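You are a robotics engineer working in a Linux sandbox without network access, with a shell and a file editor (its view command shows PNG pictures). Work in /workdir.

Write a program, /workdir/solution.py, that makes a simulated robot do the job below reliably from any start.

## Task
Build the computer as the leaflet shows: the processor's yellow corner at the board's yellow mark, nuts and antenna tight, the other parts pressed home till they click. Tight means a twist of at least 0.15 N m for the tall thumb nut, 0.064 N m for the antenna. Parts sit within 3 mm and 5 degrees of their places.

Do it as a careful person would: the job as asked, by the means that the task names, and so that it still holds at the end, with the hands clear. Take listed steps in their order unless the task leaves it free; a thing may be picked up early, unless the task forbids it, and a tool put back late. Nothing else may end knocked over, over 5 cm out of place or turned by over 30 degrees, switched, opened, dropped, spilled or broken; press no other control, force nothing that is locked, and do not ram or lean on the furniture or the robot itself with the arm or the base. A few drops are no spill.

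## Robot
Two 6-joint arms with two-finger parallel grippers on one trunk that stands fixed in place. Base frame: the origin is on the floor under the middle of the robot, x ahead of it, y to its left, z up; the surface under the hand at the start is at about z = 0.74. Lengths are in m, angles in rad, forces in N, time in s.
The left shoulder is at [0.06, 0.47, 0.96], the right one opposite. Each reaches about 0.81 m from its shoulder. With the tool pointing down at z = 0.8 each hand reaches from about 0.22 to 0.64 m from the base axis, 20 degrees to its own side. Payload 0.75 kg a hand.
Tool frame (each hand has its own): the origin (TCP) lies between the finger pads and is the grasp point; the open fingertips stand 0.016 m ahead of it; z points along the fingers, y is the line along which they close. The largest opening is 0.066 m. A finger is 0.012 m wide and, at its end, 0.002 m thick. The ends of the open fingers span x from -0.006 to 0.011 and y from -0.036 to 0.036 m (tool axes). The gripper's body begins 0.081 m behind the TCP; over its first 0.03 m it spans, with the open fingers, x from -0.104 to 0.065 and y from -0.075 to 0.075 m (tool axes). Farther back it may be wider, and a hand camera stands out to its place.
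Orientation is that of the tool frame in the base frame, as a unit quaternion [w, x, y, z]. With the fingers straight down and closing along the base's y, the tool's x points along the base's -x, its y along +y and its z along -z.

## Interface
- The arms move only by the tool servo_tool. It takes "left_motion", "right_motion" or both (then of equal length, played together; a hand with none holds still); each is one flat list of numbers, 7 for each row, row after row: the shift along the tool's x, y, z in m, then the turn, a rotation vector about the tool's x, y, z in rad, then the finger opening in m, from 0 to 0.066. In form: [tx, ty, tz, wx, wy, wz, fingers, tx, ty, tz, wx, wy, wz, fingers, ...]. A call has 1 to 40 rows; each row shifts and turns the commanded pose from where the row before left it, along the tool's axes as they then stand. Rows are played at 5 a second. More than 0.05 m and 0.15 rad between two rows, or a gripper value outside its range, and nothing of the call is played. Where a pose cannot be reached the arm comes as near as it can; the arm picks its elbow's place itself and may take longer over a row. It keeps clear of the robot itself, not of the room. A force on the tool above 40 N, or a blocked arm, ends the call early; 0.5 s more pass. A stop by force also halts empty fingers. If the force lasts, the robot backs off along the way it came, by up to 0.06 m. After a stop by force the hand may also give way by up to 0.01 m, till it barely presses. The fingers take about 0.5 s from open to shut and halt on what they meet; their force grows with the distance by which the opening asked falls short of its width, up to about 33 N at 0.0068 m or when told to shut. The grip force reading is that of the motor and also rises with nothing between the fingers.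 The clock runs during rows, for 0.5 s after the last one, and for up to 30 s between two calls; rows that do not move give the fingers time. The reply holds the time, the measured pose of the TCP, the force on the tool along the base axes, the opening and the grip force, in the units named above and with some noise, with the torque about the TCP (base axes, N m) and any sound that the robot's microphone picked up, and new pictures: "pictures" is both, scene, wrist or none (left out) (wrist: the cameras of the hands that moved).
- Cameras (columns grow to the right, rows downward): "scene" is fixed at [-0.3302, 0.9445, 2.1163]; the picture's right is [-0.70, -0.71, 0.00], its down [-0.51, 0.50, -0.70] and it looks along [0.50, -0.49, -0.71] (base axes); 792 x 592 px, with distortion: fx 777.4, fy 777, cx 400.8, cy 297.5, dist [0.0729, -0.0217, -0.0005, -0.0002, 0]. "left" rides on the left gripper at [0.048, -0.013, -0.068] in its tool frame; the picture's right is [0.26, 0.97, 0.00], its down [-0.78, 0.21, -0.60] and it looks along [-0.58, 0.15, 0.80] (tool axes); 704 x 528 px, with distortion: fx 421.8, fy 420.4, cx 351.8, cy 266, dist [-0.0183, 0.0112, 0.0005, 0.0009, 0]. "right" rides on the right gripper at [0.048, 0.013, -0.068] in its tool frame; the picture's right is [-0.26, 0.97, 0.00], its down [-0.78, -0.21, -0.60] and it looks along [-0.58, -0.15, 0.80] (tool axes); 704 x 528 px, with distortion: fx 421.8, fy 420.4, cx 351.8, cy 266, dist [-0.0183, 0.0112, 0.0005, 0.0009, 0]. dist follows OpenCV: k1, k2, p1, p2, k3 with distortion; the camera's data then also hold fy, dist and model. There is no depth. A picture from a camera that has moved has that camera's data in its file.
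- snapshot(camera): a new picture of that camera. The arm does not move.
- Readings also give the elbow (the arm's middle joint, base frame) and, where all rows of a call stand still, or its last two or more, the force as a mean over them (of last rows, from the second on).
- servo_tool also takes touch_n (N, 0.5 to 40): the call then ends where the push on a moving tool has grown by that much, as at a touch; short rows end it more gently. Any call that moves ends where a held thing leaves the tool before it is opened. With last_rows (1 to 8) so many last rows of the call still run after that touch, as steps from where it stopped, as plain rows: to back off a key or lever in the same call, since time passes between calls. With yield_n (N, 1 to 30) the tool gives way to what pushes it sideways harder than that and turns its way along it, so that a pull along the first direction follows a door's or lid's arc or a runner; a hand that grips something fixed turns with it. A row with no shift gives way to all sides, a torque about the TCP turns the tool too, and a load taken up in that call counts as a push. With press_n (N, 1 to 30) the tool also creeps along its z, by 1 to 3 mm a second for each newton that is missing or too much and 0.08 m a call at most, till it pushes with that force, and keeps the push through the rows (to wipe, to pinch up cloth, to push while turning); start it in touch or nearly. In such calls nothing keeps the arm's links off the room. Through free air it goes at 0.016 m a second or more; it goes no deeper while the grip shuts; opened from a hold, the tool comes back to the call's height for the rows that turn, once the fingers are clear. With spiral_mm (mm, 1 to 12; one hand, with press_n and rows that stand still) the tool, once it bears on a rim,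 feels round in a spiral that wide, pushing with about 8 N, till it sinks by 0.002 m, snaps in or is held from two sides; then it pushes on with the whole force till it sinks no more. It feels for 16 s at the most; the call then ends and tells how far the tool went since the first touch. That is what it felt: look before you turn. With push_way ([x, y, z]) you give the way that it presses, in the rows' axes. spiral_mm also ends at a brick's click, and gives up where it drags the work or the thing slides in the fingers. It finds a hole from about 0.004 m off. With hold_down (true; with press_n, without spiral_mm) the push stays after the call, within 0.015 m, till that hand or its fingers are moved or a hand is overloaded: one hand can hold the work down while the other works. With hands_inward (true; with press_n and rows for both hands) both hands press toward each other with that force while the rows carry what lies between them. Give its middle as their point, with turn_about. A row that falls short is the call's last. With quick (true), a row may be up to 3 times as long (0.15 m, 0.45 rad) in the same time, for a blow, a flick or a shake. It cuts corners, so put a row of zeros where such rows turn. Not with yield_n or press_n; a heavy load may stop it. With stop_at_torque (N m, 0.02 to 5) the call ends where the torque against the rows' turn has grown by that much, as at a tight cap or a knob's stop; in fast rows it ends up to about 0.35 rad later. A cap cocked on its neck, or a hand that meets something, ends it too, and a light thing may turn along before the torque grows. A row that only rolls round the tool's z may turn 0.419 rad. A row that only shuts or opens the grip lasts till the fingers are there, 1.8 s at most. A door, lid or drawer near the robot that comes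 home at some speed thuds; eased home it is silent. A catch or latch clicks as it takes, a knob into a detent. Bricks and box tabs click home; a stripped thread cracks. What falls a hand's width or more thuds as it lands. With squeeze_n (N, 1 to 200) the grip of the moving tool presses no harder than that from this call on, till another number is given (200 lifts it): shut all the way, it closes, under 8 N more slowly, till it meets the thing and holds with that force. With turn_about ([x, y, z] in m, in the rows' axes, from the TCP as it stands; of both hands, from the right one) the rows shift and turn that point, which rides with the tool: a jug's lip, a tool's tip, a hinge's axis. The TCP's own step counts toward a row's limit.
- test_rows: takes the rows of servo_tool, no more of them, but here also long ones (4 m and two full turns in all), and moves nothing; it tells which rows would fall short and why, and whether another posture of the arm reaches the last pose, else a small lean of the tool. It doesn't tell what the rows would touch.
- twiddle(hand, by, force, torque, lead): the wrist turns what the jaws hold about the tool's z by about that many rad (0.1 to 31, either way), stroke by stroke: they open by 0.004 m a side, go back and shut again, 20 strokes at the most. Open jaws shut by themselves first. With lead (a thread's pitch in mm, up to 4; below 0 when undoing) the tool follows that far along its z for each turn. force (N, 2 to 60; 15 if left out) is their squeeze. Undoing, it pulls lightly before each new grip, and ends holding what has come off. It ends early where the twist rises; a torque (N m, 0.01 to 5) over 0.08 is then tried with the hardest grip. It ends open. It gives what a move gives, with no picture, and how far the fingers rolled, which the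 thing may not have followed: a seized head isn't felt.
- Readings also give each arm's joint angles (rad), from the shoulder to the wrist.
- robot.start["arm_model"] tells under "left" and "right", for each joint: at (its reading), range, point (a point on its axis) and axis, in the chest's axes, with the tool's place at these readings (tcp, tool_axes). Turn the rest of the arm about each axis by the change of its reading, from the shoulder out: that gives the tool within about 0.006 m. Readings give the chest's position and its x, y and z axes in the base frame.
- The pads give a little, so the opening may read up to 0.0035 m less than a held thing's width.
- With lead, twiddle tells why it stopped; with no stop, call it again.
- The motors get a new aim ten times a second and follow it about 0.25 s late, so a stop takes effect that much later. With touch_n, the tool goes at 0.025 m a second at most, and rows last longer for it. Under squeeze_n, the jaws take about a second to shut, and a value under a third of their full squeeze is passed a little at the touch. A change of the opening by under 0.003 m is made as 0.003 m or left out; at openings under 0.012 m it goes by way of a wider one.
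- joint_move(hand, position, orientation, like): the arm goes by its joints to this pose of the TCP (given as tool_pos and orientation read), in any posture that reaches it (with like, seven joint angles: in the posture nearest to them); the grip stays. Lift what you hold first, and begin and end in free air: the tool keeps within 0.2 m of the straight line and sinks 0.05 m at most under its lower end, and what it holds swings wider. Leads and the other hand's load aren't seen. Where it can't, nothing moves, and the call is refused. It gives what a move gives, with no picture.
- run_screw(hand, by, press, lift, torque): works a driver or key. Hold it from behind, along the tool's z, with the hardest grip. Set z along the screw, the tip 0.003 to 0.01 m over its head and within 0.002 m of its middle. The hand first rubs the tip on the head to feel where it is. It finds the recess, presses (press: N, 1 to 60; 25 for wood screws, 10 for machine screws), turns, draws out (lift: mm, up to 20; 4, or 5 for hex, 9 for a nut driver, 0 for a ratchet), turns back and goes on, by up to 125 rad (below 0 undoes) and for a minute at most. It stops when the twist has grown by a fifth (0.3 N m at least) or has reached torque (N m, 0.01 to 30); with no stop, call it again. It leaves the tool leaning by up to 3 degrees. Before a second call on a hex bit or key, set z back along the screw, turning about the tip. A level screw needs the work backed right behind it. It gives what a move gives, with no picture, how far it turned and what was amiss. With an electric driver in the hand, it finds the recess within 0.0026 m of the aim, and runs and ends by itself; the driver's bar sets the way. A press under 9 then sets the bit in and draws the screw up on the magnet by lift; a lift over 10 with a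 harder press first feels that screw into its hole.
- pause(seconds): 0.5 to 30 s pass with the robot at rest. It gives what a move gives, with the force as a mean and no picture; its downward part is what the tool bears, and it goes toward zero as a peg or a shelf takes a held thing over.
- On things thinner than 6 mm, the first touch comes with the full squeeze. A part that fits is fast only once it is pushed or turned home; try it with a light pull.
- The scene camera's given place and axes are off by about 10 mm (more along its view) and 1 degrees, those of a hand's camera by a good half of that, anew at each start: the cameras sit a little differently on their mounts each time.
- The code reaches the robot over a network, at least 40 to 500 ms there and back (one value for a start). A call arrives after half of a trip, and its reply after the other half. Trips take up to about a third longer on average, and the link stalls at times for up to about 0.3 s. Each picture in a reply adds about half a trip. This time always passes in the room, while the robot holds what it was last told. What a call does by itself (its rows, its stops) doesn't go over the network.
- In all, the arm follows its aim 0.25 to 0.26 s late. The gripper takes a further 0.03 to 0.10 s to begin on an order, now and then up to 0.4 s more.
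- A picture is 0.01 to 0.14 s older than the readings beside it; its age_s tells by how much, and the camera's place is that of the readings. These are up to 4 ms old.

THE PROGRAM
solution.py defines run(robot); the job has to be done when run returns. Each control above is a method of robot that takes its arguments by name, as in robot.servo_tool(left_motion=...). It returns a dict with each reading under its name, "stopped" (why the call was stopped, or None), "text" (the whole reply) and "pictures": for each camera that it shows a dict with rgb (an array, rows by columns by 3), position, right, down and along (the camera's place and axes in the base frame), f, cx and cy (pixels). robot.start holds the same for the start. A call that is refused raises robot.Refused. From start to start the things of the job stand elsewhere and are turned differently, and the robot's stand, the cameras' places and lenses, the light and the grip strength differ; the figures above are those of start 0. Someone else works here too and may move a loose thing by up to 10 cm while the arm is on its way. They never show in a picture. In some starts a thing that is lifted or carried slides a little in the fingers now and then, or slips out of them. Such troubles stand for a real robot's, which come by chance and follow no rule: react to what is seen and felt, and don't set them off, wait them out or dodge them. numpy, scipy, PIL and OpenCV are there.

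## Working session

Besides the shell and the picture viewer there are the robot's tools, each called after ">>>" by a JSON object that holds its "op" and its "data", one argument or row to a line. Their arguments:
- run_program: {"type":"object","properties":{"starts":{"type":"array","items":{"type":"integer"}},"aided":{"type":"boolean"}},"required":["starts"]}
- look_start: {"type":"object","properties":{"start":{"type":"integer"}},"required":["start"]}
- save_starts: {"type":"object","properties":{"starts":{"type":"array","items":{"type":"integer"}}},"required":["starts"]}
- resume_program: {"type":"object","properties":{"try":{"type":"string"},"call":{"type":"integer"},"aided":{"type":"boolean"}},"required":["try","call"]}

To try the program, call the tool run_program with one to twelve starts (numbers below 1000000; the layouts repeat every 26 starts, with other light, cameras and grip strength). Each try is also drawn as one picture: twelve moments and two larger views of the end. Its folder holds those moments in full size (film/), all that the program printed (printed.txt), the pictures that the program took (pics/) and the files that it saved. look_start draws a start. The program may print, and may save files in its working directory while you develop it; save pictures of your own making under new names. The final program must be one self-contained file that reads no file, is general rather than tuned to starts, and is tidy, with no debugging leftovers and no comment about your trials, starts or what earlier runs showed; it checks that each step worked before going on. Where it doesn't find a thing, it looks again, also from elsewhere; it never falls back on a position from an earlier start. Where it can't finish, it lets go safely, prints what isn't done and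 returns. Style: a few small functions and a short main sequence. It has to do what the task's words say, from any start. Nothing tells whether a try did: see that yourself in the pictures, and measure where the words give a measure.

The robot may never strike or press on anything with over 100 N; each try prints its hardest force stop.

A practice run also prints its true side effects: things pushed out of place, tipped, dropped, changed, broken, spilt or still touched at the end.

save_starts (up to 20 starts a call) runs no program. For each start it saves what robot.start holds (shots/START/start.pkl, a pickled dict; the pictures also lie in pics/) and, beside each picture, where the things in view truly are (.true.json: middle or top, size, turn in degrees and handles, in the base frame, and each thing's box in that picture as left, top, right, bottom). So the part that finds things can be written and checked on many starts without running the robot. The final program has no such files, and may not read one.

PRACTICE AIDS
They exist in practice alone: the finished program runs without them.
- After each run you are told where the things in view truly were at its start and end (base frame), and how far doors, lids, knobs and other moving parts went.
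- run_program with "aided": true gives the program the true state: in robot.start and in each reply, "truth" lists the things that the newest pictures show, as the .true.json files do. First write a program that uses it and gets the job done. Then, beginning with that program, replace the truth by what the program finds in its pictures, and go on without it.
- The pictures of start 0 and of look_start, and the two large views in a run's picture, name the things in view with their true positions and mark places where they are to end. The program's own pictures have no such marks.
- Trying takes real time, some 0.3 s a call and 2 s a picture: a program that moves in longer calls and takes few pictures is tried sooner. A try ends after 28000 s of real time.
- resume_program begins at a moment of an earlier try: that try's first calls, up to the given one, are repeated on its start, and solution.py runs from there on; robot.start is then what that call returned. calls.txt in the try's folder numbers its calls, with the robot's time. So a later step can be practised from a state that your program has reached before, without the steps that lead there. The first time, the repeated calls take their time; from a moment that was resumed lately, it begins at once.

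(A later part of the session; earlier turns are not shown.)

>>> {"op": "run_program", "data": {
  "starts": [335,336,337,338,339,340,341,342,343,344,345,346],
  "aided": true
}}

```text
start 335: the program ran to its end; ended at 1971 s after 1085 calls; force stops 0; side effects: none; picture: runs/066_start335/film.png
truly, at the start (base frame, m): processor middle [0.645, 0.253, 0.759], turned -107.0 degrees; cooler middle [0.646, 0.341, 0.754], turned -92.0 degrees; tall thumb nut middle [0.663, 0.45, 0.76], turned -61.0 degrees; tall thumb nut middle [0.541, 0.41, 0.76], turned -104.0 degrees; cooler fan middle [0.75, 0.356, 0.748], turned -86.0 degrees; red memory stick middle [0.453, 0.308, 0.763], turned -79.0 degrees; white memory stick middle [0.445, 0.345, 0.763], turned -79.0 degrees; white memory stick middle [0.46, 0.27, 0.763], turned -79.0 degrees; red memory stick middle [0.467, 0.233, 0.763], turned -79.0 degrees; graphics card middle [0.756, -0.311, 0.782], turned -89.0 degrees; sound card middle [0.706, -0.312, 0.773], turned -89.0 degrees; teal drive middle [0.547, -0.235, 0.794], turned -88.0 degrees; teal drive middle [0.549, -0.283, 0.794], turned -88.0 degrees; purple heat sink middle [0.433, -0.245, 0.748], turned -99.0 degrees; yellow flash stick middle [0.326, -0.117, 0.77], turned -73.0 degrees; antenna middle [0.343, -0.175, 0.801], turned -73.0 degrees
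truly, at the end (base frame, m): cooler middle [0.421, 0.07, 0.783], turned -93.0 degrees; tall thumb nut middle [0.376, 0.071, 0.793], turned -171.0 degrees; tall thumb nut middle [0.468, 0.067, 0.793], turned 148.0 degrees; cooler fan middle [0.421, 0.07, 0.805], turned -92.0 degrees; red memory stick middle [0.424, 0.15, 0.778], turned -93.0 degrees; white memory stick middle [0.423, 0.127, 0.778], turned -93.0 degrees; white memory stick middle [0.417, 0.011, 0.778], turned 88.0 degrees; red memory stick middle [0.416, -0.012, 0.778], turned 88.0 degrees; graphics card middle [0.32, 0.094, 0.798], turned -92.0 degrees; sound card middle [0.273, 0.112, 0.788], turned -92.0 degrees; teal drive middle [0.435, -0.068, 0.801], turned -93.0 degrees; teal drive middle [0.433, -0.099, 0.801], turned -93.0 degrees; purple heat sink middle [0.295, -0.021, 0.768], turned -93.0 degrees; yellow flash stick middle [0.334, -0.082, 0.777], turned -93.0 degrees; antenna middle [0.274, -0.079, 0.808], turned -60.0 degrees; memory holder middle [0.45, 0.294, 0.75], turned -77.0 degrees
The computer is built.
calls 1085 pictures 263 clock 1970.7 cpu 93

start 336: the program ran to its end; ended at 1901 s after 989 calls; force stops 0; side effects: none; picture: runs/066_start336/film.png
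truly, at the start (base frame, m): processor middle [0.666, 0.312, 0.759], turned -98.0 degrees; cooler middle [0.777, 0.396, 0.754], turned -56.0 degrees; tall thumb nut middle [0.621, 0.488, 0.76], turned -102.0 degrees; tall thumb nut middle [0.569, 0.545, 0.76], turned -100.0 degrees; cooler fan middle [0.717, 0.536, 0.748], turned -60.0 degrees; red memory stick middle [0.507, 0.413, 0.763], turned -85.0 degrees; white memory stick middle [0.504, 0.451, 0.763], turned -85.0 degrees; white memory stick middle [0.511, 0.376, 0.763], turned -85.0 degrees; red memory stick middle [0.514, 0.338, 0.763], turned -85.0 degrees; graphics card middle [0.635, -0.234, 0.782], turned -88.0 degrees; sound card middle [0.586, -0.235, 0.773], turned -88.0 degrees; teal drive middle [0.499, -0.11, 0.794], turned -90.0 degrees; teal drive middle [0.499, -0.158, 0.794], turned -90.0 degrees; purple heat sink middle [0.382, -0.24, 0.748], turned -119.0 degrees; yellow flash stick middle [0.253, -0.019, 0.77], turned -52.0 degrees; antenna middle [0.289, -0.066, 0.801], turned -52.0 degrees
truly, at the end (base frame, m): cooler middle [0.433, 0.141, 0.783], turned -89.0 degrees; tall thumb nut middle [0.387, 0.14, 0.793], turned -168.0 degrees; tall thumb nut middle [0.479, 0.141, 0.793], turned -143.0 degrees; cooler fan middle [0.433, 0.141, 0.805], turned -180.0 degrees; red memory stick middle [0.431, 0.222, 0.778], turned -90.0 degrees; white memory stick middle [0.431, 0.199, 0.778], turned -90.0 degrees; white memory stick middle [0.432, 0.083, 0.778], turned -90.0 degrees; red memory stick middle [0.432, 0.06, 0.779], turned -89.0 degrees; graphics card middle [0.331, 0.16, 0.798], turned -89.0 degrees; sound card middle [0.283, 0.175, 0.788], turned -89.0 degrees; teal drive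 middle [0.454, 0.005, 0.801], turned -90.0 degrees; teal drive middle [0.455, -0.026, 0.801], turned -90.0 degrees; purple heat sink middle [0.312, 0.044, 0.768], turned 90.0 degrees; yellow flash stick middle [0.354, -0.015, 0.777], turned -90.0 degrees; antenna middle [0.294, -0.015, 0.808], turned -87.0 degrees; memory holder middle [0.504, 0.396, 0.75], turned -84.0 degrees
738 mishap I have lost the heat sink
The computer is built.
calls 989 pictures 241 clock 1901.2 cpu 98

start 337: the program ran to its end; ended at 2162 s after 1054 calls; force stops 0; side effects: none; picture: runs/066_start337/film.png
truly, at the start (base frame, m): processor middle [0.721, 0.279, 0.759], turned -81.0 degrees; cooler middle [0.711, 0.415, 0.754], turned -81.0 degrees; tall thumb nut middle [0.627, 0.5, 0.76], turned -80.0 degrees; tall thumb nut middle [0.408, 0.51, 0.76], turned -83.0 degrees; cooler fan middle [0.712, 0.507, 0.748], turned -99.0 degrees; red memory stick middle [0.52, 0.387, 0.763], turned -99.0 degrees; white memory stick middle [0.526, 0.425, 0.763], turned -99.0 degrees; white memory stick middle [0.514, 0.35, 0.763], turned -99.0 degrees; red memory stick middle [0.509, 0.312, 0.763], turned -99.0 degrees; graphics card middle [0.673, -0.222, 0.782], turned -72.0 degrees; sound card middle [0.626, -0.237, 0.773], turned -72.0 degrees; teal drive middle [0.508, -0.119, 0.794], turned -82.0 degrees; teal drive middle [0.515, -0.166, 0.794], turned -82.0 degrees; purple heat sink middle [0.392, -0.167, 0.748], turned -123.0 degrees; yellow flash stick middle [0.296, -0.053, 0.77], turned -76.0 degrees; antenna middle [0.31, -0.111, 0.801], turned -76.0 degrees
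truly, at the end (base frame, m): cooler middle [0.432, 0.145, 0.783], turned -89.0 degrees; tall thumb nut middle [0.387, 0.144, 0.793], turned -95.0 degrees; tall thumb nut middle [0.479, 0.145, 0.793], turned -43.0 degrees; cooler fan middle [0.432, 0.145, 0.805], turned -180.0 degrees; red memory stick middle [0.43, 0.225, 0.779], turned -89.0 degrees; white memory stick middle [0.43, 0.202, 0.778], turned -89.0 degrees; white memory stick middle [0.431, 0.086, 0.779], turned -90.0 degrees; red memory stick middle [0.431, 0.063, 0.778], turned -89.0 degrees; graphics card middle [0.33, 0.163, 0.798], turned -89.0 degrees; sound card middle [0.282, 0.178, 0.788], turned -89.0 degrees; teal drive middle [0.454, 0.008, 0.801], turned -89.0 degrees; teal drive middle [0.454, -0.023, 0.801], turned -89.0 degrees; purple heat sink middle [0.311, 0.047, 0.768], turned -90.0 degrees; yellow flash stick middle [0.354, -0.012, 0.777], turned -90.0 degrees; antenna middle [0.294, -0.012, 0.808], turned -84.0 degrees; memory holder middle [0.511, 0.371, 0.75], turned -98.0 degrees
The computer is built.
calls 1054 pictures 257 clock 2162.2 cpu 90

start 338: the program ran to its end; ended at 2132 s after 1018 calls; force stops 0; side effects: none; picture: runs/066_start338/film.png
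truly, at the start (base frame, m): processor middle [0.683, 0.276, 0.759], turned -75.0 degrees; cooler middle [0.758, 0.378, 0.754], turned -78.0 degrees; tall thumb nut middle [0.635, 0.505, 0.76], turned -124.0 degrees; tall thumb nut middle [0.45, 0.477, 0.76], turned -79.0 degrees; cooler fan middle [0.634, 0.353, 0.748], turned -94.0 degrees; red memory stick middle [0.468, 0.359, 0.763], turned -99.0 degrees; white memory stick middle [0.474, 0.396, 0.763], turned -99.0 degrees; white memory stick middle [0.462, 0.321, 0.763], turned -99.0 degrees; red memory stick middle [0.456, 0.284, 0.763], turned -99.0 degrees; graphics card middle [0.71, -0.279, 0.782], turned -95.0 degrees; sound card middle [0.661, -0.275, 0.773], turned -95.0 degrees; teal drive middle [0.565, -0.153, 0.794], turned -90.0 degrees; teal drive middle [0.565, -0.201, 0.794], turned -90.0 degrees; purple heat sink middle [0.535, -0.275, 0.748], turned -128.0 degrees; yellow flash stick middle [0.331, -0.16, 0.77], turned -69.0 degrees; antenna middle [0.352, -0.217, 0.801], turned -69.0 degrees
truly, at the end (base frame, m): cooler middle [0.452, 0.093, 0.783], turned -89.0 degrees; tall thumb nut middle [0.405, 0.092, 0.793], turned 161.0 degrees; tall thumb nut middle [0.497, 0.094, 0.793], turned -30.0 degrees; cooler fan middle [0.452, 0.093, 0.805], turned -88.0 degrees; red memory stick middle [0.448, 0.174, 0.778], turned -89.0 degrees; white memory stick middle [0.448, 0.151, 0.778], turned -89.0 degrees; white memory stick middle [0.45, 0.035, 0.779], turned 91.0 degrees; red memory stick middle [0.45, 0.012, 0.778], turned 91.0 degrees; graphics card middle [0.348, 0.111, 0.798], turned -89.0 degrees; sound card middle [0.3, 0.126, 0.788], turned -88.0 degrees; teal drive middle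 [0.473, -0.043, 0.801], turned -89.0 degrees; teal drive middle [0.474, -0.074, 0.801], turned -89.0 degrees; purple heat sink middle [0.33, -0.005, 0.768], turned -89.0 degrees; yellow flash stick middle [0.373, -0.063, 0.777], turned -89.0 degrees; antenna middle [0.313, -0.064, 0.808], turned -70.0 degrees; memory holder middle [0.462, 0.343, 0.75], turned -98.0 degrees
The computer is built.
calls 1018 pictures 237 clock 2132.3 cpu 85

start 339: the program ran to its end; ended at 1832 s after 968 calls; force stops 0; side effects: none; picture: runs/066_start339/film.png
truly, at the start (base frame, m): processor middle [0.682, 0.31, 0.759], turned -102.0 degrees; cooler middle [0.678, 0.437, 0.754], turned -90.0 degrees; tall thumb nut middle [0.57, 0.554, 0.76], turned -60.0 degrees; tall thumb nut middle [0.396, 0.415, 0.76], turned -106.0 degrees; cooler fan middle [0.643, 0.566, 0.748], turned -106.0 degrees; red memory stick middle [0.517, 0.412, 0.763], turned -84.0 degrees; white memory stick middle [0.514, 0.45, 0.763], turned -84.0 degrees; white memory stick middle [0.521, 0.374, 0.763], turned -84.0 degrees; red memory stick middle [0.525, 0.337, 0.763], turned -84.0 degrees; graphics card middle [0.67, -0.21, 0.782], turned -94.0 degrees; sound card middle [0.621, -0.207, 0.773], turned -94.0 degrees; teal drive middle [0.506, -0.12, 0.794], turned -90.0 degrees; teal drive middle [0.506, -0.168, 0.794], turned -90.0 degrees; purple heat sink middle [0.544, -0.268, 0.748], turned -66.0 degrees; yellow flash stick middle [0.379, -0.154, 0.77], turned -117.0 degrees; antenna middle [0.352, -0.208, 0.801], turned -117.0 degrees
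truly, at the end (base frame, m): cooler middle [0.414, 0.145, 0.783], turned -89.0 degrees; tall thumb nut middle [0.368, 0.144, 0.793], turned -135.0 degrees; tall thumb nut middle [0.46, 0.145, 0.793], turned 88.0 degrees; cooler fan middle [0.414, 0.145, 0.805], turned -88.0 degrees; red memory stick middle [0.411, 0.225, 0.779], turned -89.0 degrees; white memory stick middle [0.412, 0.202, 0.778], turned -89.0 degrees; white memory stick middle [0.413, 0.086, 0.778], turned -89.0 degrees; red memory stick middle [0.413, 0.063, 0.778], turned -89.0 degrees; graphics card middle [0.311, 0.163, 0.798], turned -89.0 degrees; sound card middle [0.264, 0.178, 0.788], turned -89.0 degrees; teal drive middle [0.436, 0.009, 0.801], turned -89.0 degrees; teal drive middle [0.436, -0.022, 0.801], turned -89.0 degrees; purple heat sink middle [0.293, 0.047, 0.768], turned -89.0 degrees; yellow flash stick middle [0.336, -0.012, 0.777], turned -89.0 degrees; antenna middle [0.276, -0.012, 0.808], turned -132.0 degrees; memory holder middle [0.513, 0.395, 0.75], turned -83.0 degrees
The computer is built.
calls 968 pictures 227 clock 1832.0 cpu 79

start 340: the program ran to its end; ended at 2119 s after 984 calls; force stops 0; side effects: none; picture: runs/066_start340/film.png
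truly, at the start (base frame, m): processor middle [0.622, 0.287, 0.759], turned -73.0 degrees; cooler middle [0.738, 0.364, 0.754], turned -84.0 degrees; tall thumb nut middle [0.508, 0.501, 0.76], turned -90.0 degrees; tall thumb nut middle [0.632, 0.463, 0.76], turned -102.0 degrees; cooler fan middle [0.745, 0.471, 0.748], turned -59.0 degrees; red memory stick middle [0.463, 0.364, 0.763], turned -80.0 degrees; white memory stick middle [0.456, 0.401, 0.763], turned -80.0 degrees; white memory stick middle [0.47, 0.326, 0.763], turned -80.0 degrees; red memory stick middle [0.477, 0.289, 0.763], turned -80.0 degrees; graphics card middle [0.704, -0.275, 0.782], turned -101.0 degrees; sound card middle [0.655, -0.266, 0.773], turned -101.0 degrees; teal drive middle [0.544, -0.157, 0.794], turned -94.0 degrees; teal drive middle [0.541, -0.205, 0.794], turned -94.0 degrees; purple heat sink middle [0.554, -0.337, 0.748], turned -123.0 degrees; yellow flash stick middle [0.327, -0.081, 0.77], turned -95.0 degrees; antenna middle [0.321, -0.141, 0.801], turned -95.0 degrees
truly, at the end (base frame, m): cooler middle [0.454, 0.106, 0.783], turned -89.0 degrees; tall thumb nut middle [0.501, 0.105, 0.793], turned 129.0 degrees; tall thumb nut middle [0.409, 0.105, 0.793], turned 180.0 degrees; cooler fan middle [0.454, 0.106, 0.805], turned -180.0 degrees; red memory stick middle [0.452, 0.186, 0.778], turned -90.0 degrees; white memory stick middle [0.452, 0.163, 0.778], turned -90.0 degrees; white memory stick middle [0.453, 0.047, 0.778], turned 91.0 degrees; red memory stick middle [0.453, 0.024, 0.778], turned 91.0 degrees; graphics card middle [0.352, 0.124, 0.798], turned -89.0 degrees; sound card middle [0.304, 0.139, 0.788], turned -90.0 degrees; teal drive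 middle [0.476, -0.062, 0.801], turned -90.0 degrees; teal drive middle [0.476, -0.031, 0.801], turned -89.0 degrees; purple heat sink middle [0.333, 0.008, 0.768], turned -90.0 degrees; yellow flash stick middle [0.376, -0.05, 0.777], turned -90.0 degrees; antenna middle [0.316, -0.051, 0.808], turned -97.0 degrees; memory holder middle [0.463, 0.346, 0.75], turned -79.0 degrees
The computer is built.
calls 984 pictures 233 clock 2119.0 cpu 103

start 341: the program ran to its end; ended at 1926 s after 1033 calls; force stops 0; side effects: none; picture: runs/066_start341/film.png
truly, at the start (base frame, m): processor middle [0.554, 0.218, 0.759], turned -108.0 degrees; cooler middle [0.77, 0.279, 0.754], turned -56.0 degrees; tall thumb nut middle [0.589, 0.304, 0.76], turned -99.0 degrees; tall thumb nut middle [0.542, 0.294, 0.76], turned -79.0 degrees; cooler fan middle [0.704, 0.435, 0.748], turned -96.0 degrees; red memory stick middle [0.408, 0.284, 0.763], turned -80.0 degrees; white memory stick middle [0.401, 0.322, 0.763], turned -80.0 degrees; white memory stick middle [0.415, 0.247, 0.763], turned -80.0 degrees; red memory stick middle [0.421, 0.21, 0.763], turned -80.0 degrees; graphics card middle [0.658, -0.27, 0.782], turned -77.0 degrees; sound card middle [0.61, -0.281, 0.773], turned -77.0 degrees; teal drive middle [0.497, -0.225, 0.794], turned -96.0 degrees; teal drive middle [0.492, -0.272, 0.794], turned -96.0 degrees; purple heat sink middle [0.511, -0.365, 0.748], turned -80.0 degrees; yellow flash stick middle [0.315, -0.142, 0.77], turned -65.0 degrees; antenna middle [0.34, -0.196, 0.801], turned -65.0 degrees
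truly, at the end (base frame, m): cooler middle [0.392, 0.045, 0.783], turned -90.0 degrees; tall thumb nut middle [0.347, 0.045, 0.793], turned -147.0 degrees; tall thumb nut middle [0.439, 0.045, 0.793], turned -121.0 degrees; cooler fan middle [0.392, 0.045, 0.805], turned -89.0 degrees; red memory stick middle [0.391, 0.126, 0.778], turned -90.0 degrees; white memory stick middle [0.391, 0.103, 0.778], turned -90.0 degrees; white memory stick middle [0.391, -0.013, 0.779], turned 90.0 degrees; red memory stick middle [0.391, -0.036, 0.778], turned 90.0 degrees; graphics card middle [0.29, 0.065, 0.798], turned -90.0 degrees; sound card middle [0.243, 0.08, 0.788], turned -89.0 degrees; teal drive middle [0.413, -0.122, 0.801], turned -90.0 degrees; teal drive middle [0.413, -0.091, 0.801], turned -90.0 degrees; purple heat sink middle [0.271, -0.051, 0.768], turned 90.0 degrees; yellow flash stick middle [0.313, -0.11, 0.777], turned -91.0 degrees; antenna middle [0.253, -0.11, 0.808], turned -88.0 degrees; memory holder middle [0.405, 0.271, 0.75], turned -79.0 degrees
The computer is built.
calls 1033 pictures 253 clock 1926.1 cpu 95

start 342: the program ran to its end; ended at 2116 s after 955 calls; force stops 0; side effects: none; picture: runs/066_start342/film.png
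truly, at the start (base frame, m): processor middle [0.715, 0.221, 0.759], turned -124.0 degrees; cooler middle [0.694, 0.385, 0.754], turned -97.0 degrees; tall thumb nut middle [0.432, 0.464, 0.76], turned -111.0 degrees; tall thumb nut middle [0.568, 0.468, 0.76], turned -108.0 degrees; cooler fan middle [0.633, 0.469, 0.748], turned -89.0 degrees; red memory stick middle [0.508, 0.35, 0.763], turned -82.0 degrees; white memory stick middle [0.502, 0.387, 0.763], turned -82.0 degrees; white memory stick middle [0.513, 0.312, 0.763], turned -82.0 degrees; red memory stick middle [0.518, 0.274, 0.763], turned -82.0 degrees; graphics card middle [0.653, -0.251, 0.782], turned -100.0 degrees; sound card middle [0.605, -0.242, 0.773], turned -100.0 degrees; teal drive middle [0.505, -0.166, 0.794], turned -90.0 degrees; teal drive middle [0.505, -0.214, 0.794], turned -90.0 degrees; purple heat sink middle [0.441, -0.315, 0.748], turned -102.0 degrees; yellow flash stick middle [0.347, -0.132, 0.77], turned -90.0 degrees; antenna middle [0.347, -0.192, 0.801], turned -90.0 degrees
truly, at the end (base frame, m): cooler middle [0.44, 0.094, 0.783], turned -89.0 degrees; tall thumb nut middle [0.487, 0.094, 0.793], turned 84.0 degrees; tall thumb nut middle [0.395, 0.093, 0.793], turned 179.0 degrees; cooler fan middle [0.44, 0.094, 0.805], turned -89.0 degrees; red memory stick middle [0.438, 0.174, 0.778], turned -89.0 degrees; white memory stick middle [0.438, 0.151, 0.778], turned -89.0 degrees; white memory stick middle [0.439, 0.035, 0.778], turned -89.0 degrees; red memory stick middle [0.44, 0.012, 0.778], turned -89.0 degrees; graphics card middle [0.338, 0.112, 0.798], turned -89.0 degrees; sound card middle [0.29, 0.127, 0.788], turned -89.0 degrees; teal drive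 middle [0.462, -0.043, 0.801], turned -89.0 degrees; teal drive middle [0.462, -0.074, 0.801], turned -89.0 degrees; purple heat sink middle [0.32, -0.004, 0.768], turned -89.0 degrees; yellow flash stick middle [0.362, -0.063, 0.777], turned -90.0 degrees; antenna middle [0.302, -0.063, 0.808], turned -75.0 degrees; memory holder middle [0.506, 0.333, 0.75], turned -81.0 degrees
The computer is built.
calls 955 pictures 227 clock 2115.8 cpu 85

start 343: the program ran to its end; ended at 2005 s after 1055 calls; force stops 0; side effects: none; picture: runs/066_start343/film.png
truly, at the start (base frame, m): processor middle [0.622, 0.237, 0.759], turned -98.0 degrees; cooler middle [0.645, 0.319, 0.754], turned -98.0 degrees; tall thumb nut middle [0.558, 0.42, 0.76], turned -73.0 degrees; tall thumb nut middle [0.463, 0.436, 0.76], turned -96.0 degrees; cooler fan middle [0.693, 0.409, 0.748], turned -101.0 degrees; red memory stick middle [0.474, 0.307, 0.763], turned -96.0 degrees; white memory stick middle [0.478, 0.345, 0.763], turned -96.0 degrees; white memory stick middle [0.47, 0.269, 0.763], turned -96.0 degrees; red memory stick middle [0.466, 0.231, 0.763], turned -96.0 degrees; graphics card middle [0.663, -0.276, 0.782], turned -66.0 degrees; sound card middle [0.618, -0.297, 0.773], turned -66.0 degrees; teal drive middle [0.488, -0.222, 0.794], turned -92.0 degrees; teal drive middle [0.487, -0.27, 0.794], turned -92.0 degrees; purple heat sink middle [0.486, -0.335, 0.748], turned -79.0 degrees; yellow flash stick middle [0.378, -0.192, 0.77], turned -70.0 degrees; antenna middle [0.398, -0.249, 0.801], turned -70.0 degrees
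truly, at the end (base frame, m): cooler middle [0.392, 0.043, 0.783], turned -90.0 degrees; tall thumb nut middle [0.346, 0.042, 0.793], turned -150.0 degrees; tall thumb nut middle [0.438, 0.042, 0.793], turned 101.0 degrees; cooler fan middle [0.392, 0.043, 0.805], turned 180.0 degrees; red memory stick middle [0.39, 0.123, 0.778], turned -90.0 degrees; white memory stick middle [0.39, 0.1, 0.778], turned -90.0 degrees; white memory stick middle [0.391, -0.016, 0.778], turned 90.0 degrees; red memory stick middle [0.391, -0.039, 0.779], turned 91.0 degrees; graphics card middle [0.29, 0.062, 0.798], turned -90.0 degrees; sound card middle [0.242, 0.077, 0.788], turned -90.0 degrees; teal drive middle [0.413, -0.094, 0.801], turned -89.0 degrees; teal drive middle [0.413, -0.125, 0.801], turned -90.0 degrees; purple heat sink middle [0.271, -0.054, 0.768], turned -90.0 degrees; yellow flash stick middle [0.313, -0.113, 0.777], turned -90.0 degrees; antenna middle [0.253, -0.113, 0.808], turned -118.0 degrees; memory holder middle [0.465, 0.291, 0.75], turned -96.0 degrees
89 mishap I have lost the processor
924 mishap I have lost the graphics card
The computer is built.
calls 1055 pictures 262 clock 2005.1 cpu 102

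start 344: the program ran to its end; ended at 1925 s after 980 calls; force stops 0; side effects: none; picture: runs/066_start344/film.png
truly, at the start (base frame, m): processor middle [0.645, 0.212, 0.759], turned -108.0 degrees; cooler middle [0.605, 0.324, 0.754], turned -96.0 degrees; tall thumb nut middle [0.641, 0.413, 0.76], turned -113.0 degrees; tall thumb nut middle [0.49, 0.41, 0.76], turned -116.0 degrees; cooler fan middle [0.594, 0.478, 0.748], turned -100.0 degrees; red memory stick middle [0.422, 0.313, 0.763], turned -85.0 degrees; white memory stick middle [0.419, 0.351, 0.763], turned -85.0 degrees; white memory stick middle [0.426, 0.276, 0.763], turned -85.0 degrees; red memory stick middle [0.429, 0.238, 0.763], turned -85.0 degrees; graphics card middle [0.67, -0.311, 0.782], turned -93.0 degrees; sound card middle [0.621, -0.308, 0.773], turned -93.0 degrees; teal drive middle [0.515, -0.223, 0.794], turned -72.0 degrees; teal drive middle [0.53, -0.268, 0.794], turned -72.0 degrees; purple heat sink middle [0.476, -0.349, 0.748], turned -92.0 degrees; yellow flash stick middle [0.38, -0.195, 0.77], turned -58.0 degrees; antenna middle [0.412, -0.246, 0.801], turned -58.0 degrees
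truly, at the end (base frame, m): cooler middle [0.392, 0.041, 0.783], turned -90.0 degrees; tall thumb nut middle [0.347, 0.04, 0.793], turned 172.0 degrees; tall thumb nut middle [0.439, 0.04, 0.793], turned 114.0 degrees; cooler fan middle [0.392, 0.041, 0.805], turned -90.0 degrees; red memory stick middle [0.391, 0.121, 0.778], turned -90.0 degrees; white memory stick middle [0.391, 0.098, 0.778], turned -90.0 degrees; white memory stick middle [0.391, -0.018, 0.779], turned 90.0 degrees; red memory stick middle [0.391, -0.041, 0.778], turned 90.0 degrees; graphics card middle [0.291, 0.06, 0.798], turned -90.0 degrees; sound card middle [0.243, 0.075, 0.788], turned -90.0 degrees; teal drive middle [0.413, -0.096, 0.801], turned -90.0 degrees; teal drive middle [0.413, -0.127, 0.801], turned -90.0 degrees; purple heat sink middle [0.271, -0.056, 0.768], turned -90.0 degrees; yellow flash stick middle [0.313, -0.115, 0.777], turned -90.0 degrees; antenna middle [0.253, -0.115, 0.808], turned -104.0 degrees; memory holder middle [0.419, 0.298, 0.75], turned -84.0 degrees
The computer is built.
calls 980 pictures 239 clock 1925.0 cpu 79

start 345: the program ran to its end; ended at 1857 s after 980 calls; force stops 0; side effects: none; picture: runs/066_start345/film.png
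truly, at the start (base frame, m): processor middle [0.682, 0.282, 0.759], turned -72.0 degrees; cooler middle [0.711, 0.37, 0.754], turned -98.0 degrees; tall thumb nut middle [0.496, 0.416, 0.76], turned -90.0 degrees; tall thumb nut middle [0.436, 0.479, 0.76], turned -81.0 degrees; cooler fan middle [0.728, 0.488, 0.748], turned -65.0 degrees; red memory stick middle [0.506, 0.32, 0.763], turned -90.0 degrees; white memory stick middle [0.506, 0.358, 0.763], turned -90.0 degrees; white memory stick middle [0.506, 0.282, 0.763], turned -90.0 degrees; red memory stick middle [0.506, 0.244, 0.763], turned -90.0 degrees; graphics card middle [0.672, -0.265, 0.782], turned -63.0 degrees; sound card middle [0.628, -0.288, 0.773], turned -63.0 degrees; teal drive middle [0.496, -0.171, 0.794], turned -97.0 degrees; teal drive middle [0.491, -0.219, 0.794], turned -97.0 degrees; purple heat sink middle [0.479, -0.323, 0.748], turned -97.0 degrees; yellow flash stick middle [0.405, -0.225, 0.77], turned -101.0 degrees; antenna middle [0.394, -0.284, 0.801], turned -101.0 degrees
truly, at the end (base frame, m): cooler middle [0.442, 0.096, 0.783], turned -89.0 degrees; tall thumb nut middle [0.489, 0.096, 0.793], turned -45.0 degrees; tall thumb nut middle [0.397, 0.094, 0.793], turned -157.0 degrees; cooler fan middle [0.442, 0.096, 0.805], turned -180.0 degrees; red memory stick middle [0.44, 0.176, 0.778], turned -89.0 degrees; white memory stick middle [0.44, 0.153, 0.778], turned -89.0 degrees; white memory stick middle [0.442, 0.037, 0.778], turned -89.0 degrees; red memory stick middle [0.442, 0.014, 0.778], turned -89.0 degrees; graphics card middle [0.34, 0.113, 0.798], turned -89.0 degrees; sound card middle [0.292, 0.128, 0.788], turned -89.0 degrees; teal drive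 middle [0.465, -0.072, 0.801], turned -89.0 degrees; teal drive middle [0.465, -0.041, 0.801], turned -89.0 degrees; purple heat sink middle [0.322, -0.003, 0.768], turned -89.0 degrees; yellow flash stick middle [0.365, -0.061, 0.777], turned -90.0 degrees; antenna middle [0.305, -0.062, 0.808], turned -72.0 degrees; antenna holder middle [0.396, -0.257, 0.751], turned -101.0 degrees
385 mishap I have lost the fan
The computer is built.
calls 980 pictures 232 clock 1857.1 cpu 91

start 346: the program ran to its end; ended at 2426 s after 1326 calls; force stops 0; side effects: none; picture: runs/066_start346/film.png
truly, at the start (base frame, m): processor middle [0.741, 0.292, 0.759], turned -108.0 degrees; cooler middle [0.693, 0.421, 0.754], turned -110.0 degrees; tall thumb nut middle [0.526, 0.441, 0.76], turned -67.0 degrees; tall thumb nut middle [0.578, 0.414, 0.76], turned -99.0 degrees; cooler fan middle [0.639, 0.514, 0.748], turned -89.0 degrees; red memory stick middle [0.357, 0.388, 0.763], turned -78.0 degrees; white memory stick middle [0.349, 0.425, 0.763], turned -78.0 degrees; white memory stick middle [0.365, 0.351, 0.763], turned -78.0 degrees; red memory stick middle [0.373, 0.314, 0.763], turned -78.0 degrees; graphics card middle [0.691, -0.197, 0.782], turned -74.0 degrees; sound card middle [0.643, -0.21, 0.773], turned -74.0 degrees; teal drive middle [0.522, -0.122, 0.794], turned -79.0 degrees; teal drive middle [0.531, -0.169, 0.794], turned -79.0 degrees; purple heat sink middle [0.385, -0.18, 0.748], turned -81.0 degrees; yellow flash stick middle [0.359, -0.059, 0.77], turned -104.0 degrees; antenna middle [0.345, -0.117, 0.801], turned -104.0 degrees
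truly, at the end (base frame, m): cooler middle [0.414, 0.153, 0.783], turned -92.0 degrees; tall thumb nut middle [0.461, 0.15, 0.793], turned -113.0 degrees; tall thumb nut middle [0.369, 0.153, 0.793], turned -142.0 degrees; cooler fan middle [0.414, 0.153, 0.805], turned -91.0 degrees; red memory stick middle [0.415, 0.233, 0.778], turned -92.0 degrees; white memory stick middle [0.415, 0.21, 0.778], turned -92.0 degrees; white memory stick middle [0.411, 0.094, 0.779], turned 88.0 degrees; red memory stick middle [0.41, 0.071, 0.779], turned 89.0 degrees; graphics card middle [0.313, 0.175, 0.798], turned -91.0 degrees; sound card middle [0.266, 0.192, 0.788], turned -92.0 degrees; teal drive middle [0.431, 0.015, 0.801], turned -92.0 degrees; teal drive middle [0.43, -0.016, 0.801], turned -92.0 degrees; purple heat sink middle [0.29, 0.06, 0.768], turned 88.0 degrees; yellow flash stick middle [0.33, -0.001, 0.778], turned -92.0 degrees; antenna middle [0.27, 0.001, 0.808], turned -54.0 degrees; memory holder middle [0.357, 0.371, 0.75], turned -77.0 degrees
597 mishap I have lost the white memory stick
741 mishap the red memory stick does not go in
845 mishap the red memory stick does not go in
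The computer is built.
calls 1326 pictures 344 clock 2425.9 cpu 138
```

```bash
cd /workdir; cat dev/say.sh; bash dev/say.sh 066 343 915 950 190 | grep -v "fit " | head -60
```

```text
# say.sh RUN START FROM TO [width] : the log between two calls
d=$(ls -d /workdir/runs/$(printf %03d $((10#$1)))_start${2}* | head -1)
awk -v a=${3:-0} -v b=${4:-99999} '{ if ($2=="fit") n=$3; else if ($1==">"||$1=="!") n=$2; else if ($2=="#") n=$3; else if ($3=="#") n=$4; else if ($2=="kept") n=$3; if (n+0>=a && n+0<=b) print }' $d/say.txt | cut -c1-${5:-170}
shut # 918 p [ 623.8 -286.4  806.7] lag [-0.  4.  1.  1. -0.  4.] F [2.2 0.9 5.1] gap 26.7
shut # 919 p [ 623.8 -286.4  806.7] lag [-0.  4.  1.  1. -0.  4.] F [1.2 0.1 5.2] gap 26.7
haul # 920 p [ 621.4 -286.8  807.1] lag [  0. -44.  -7.  -6.   9.  14.] F [16.7  3.6 -8.5] gap 26.7
haul # 921 p [ 620.4 -288.2  810.6] lag [  1. -55. -11.   1.   4.  14.] F [ 8.6  3.  -9.5] gap 26.7
haul # 922 p [ 623.  -286.9  817.5] lag [  2. -56. -13.   3.   2.  14.] F [11.5  2.  -9.4] gap 26.7
haul # 923 p [ 623.8 -286.   830.5] lag [  3. -55. -16.  -5.   7.  15.] F [  2.    0.1 -10.7] gap 26.7
  ! 924 servo_tool {} stopped in row 4 (right hand): the held thing left the tool; the commanded pose is now the measured one []
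924 mishap I have lost the graphics card
== kept 924 mishap  t 1758.7
   . right travel [ 0.466 -0.227  0.966] spare 0.007 1
   . recognise graphics card 0.4491 0.5351 [ 0.621 -0.261  0.771] -12 0
   . recognise graphics card 0.2266 0.4821 [ 0.631 -0.291  0.818] 0 180
   . recognise graphics card 0.6584 0.4097 [ 0.645 -0.294  0.747] -30 0
   . recognise graphics card 0.3852 0.4067 [ 0.593 -0.295  0.744] -14 90
   . recognise graphics card 0.7982 0.6177 [ 0.635 -0.275  0.749] 1 13
   . recognise graphics card 0.4265 0.5485 [ 0.595 -0.31   0.822] -36 70
   . recognise graphics card 0.36 0.5199 [ 0.626 -0.243  0.862] 6 164
   . recognise graphics card 0.2257 0.451 [ 0.612 -0.278  0.844] -10 153
   . found graphics card [ 640.1 -281.5  751.4    5.4   -0.4   -7.9] 5 true z 5 [ 4.3 -1.3 -0.3] 5
   . right travel [ 0.612 -0.403  0.928] spare 0.007 1
   . found graphics card nothing
   . right travel [ 0.541 -0.32   0.967] spare 0.007 1
   . recognise graphics card 0.8038 0.3095 [ 0.643 -0.284  0.746] -11 0
   . found graphics card [ 638.9 -280.3  750.3    5.8    0.7   -8. ] 6 true z 5 [ 3.8 -0.4 -1.2] 5
   . right travel [ 0.573 -0.247  0.915] spare 0.007 1
   . plan [-12.5  -4.2  61.6  19.6 -19.6  88.4] 0.0 [ 0.18  0.94  1.    0.47  1.12 -1.44] [ 1.12  0.72  1.37  0.22  0.69 -0.63]
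   . right travel [ 0.625 -0.29   0.88 ] spare 0.0055 1
   . at grip [-0.3  0.3  0.6 -0.1 -0.1  0.1]
```

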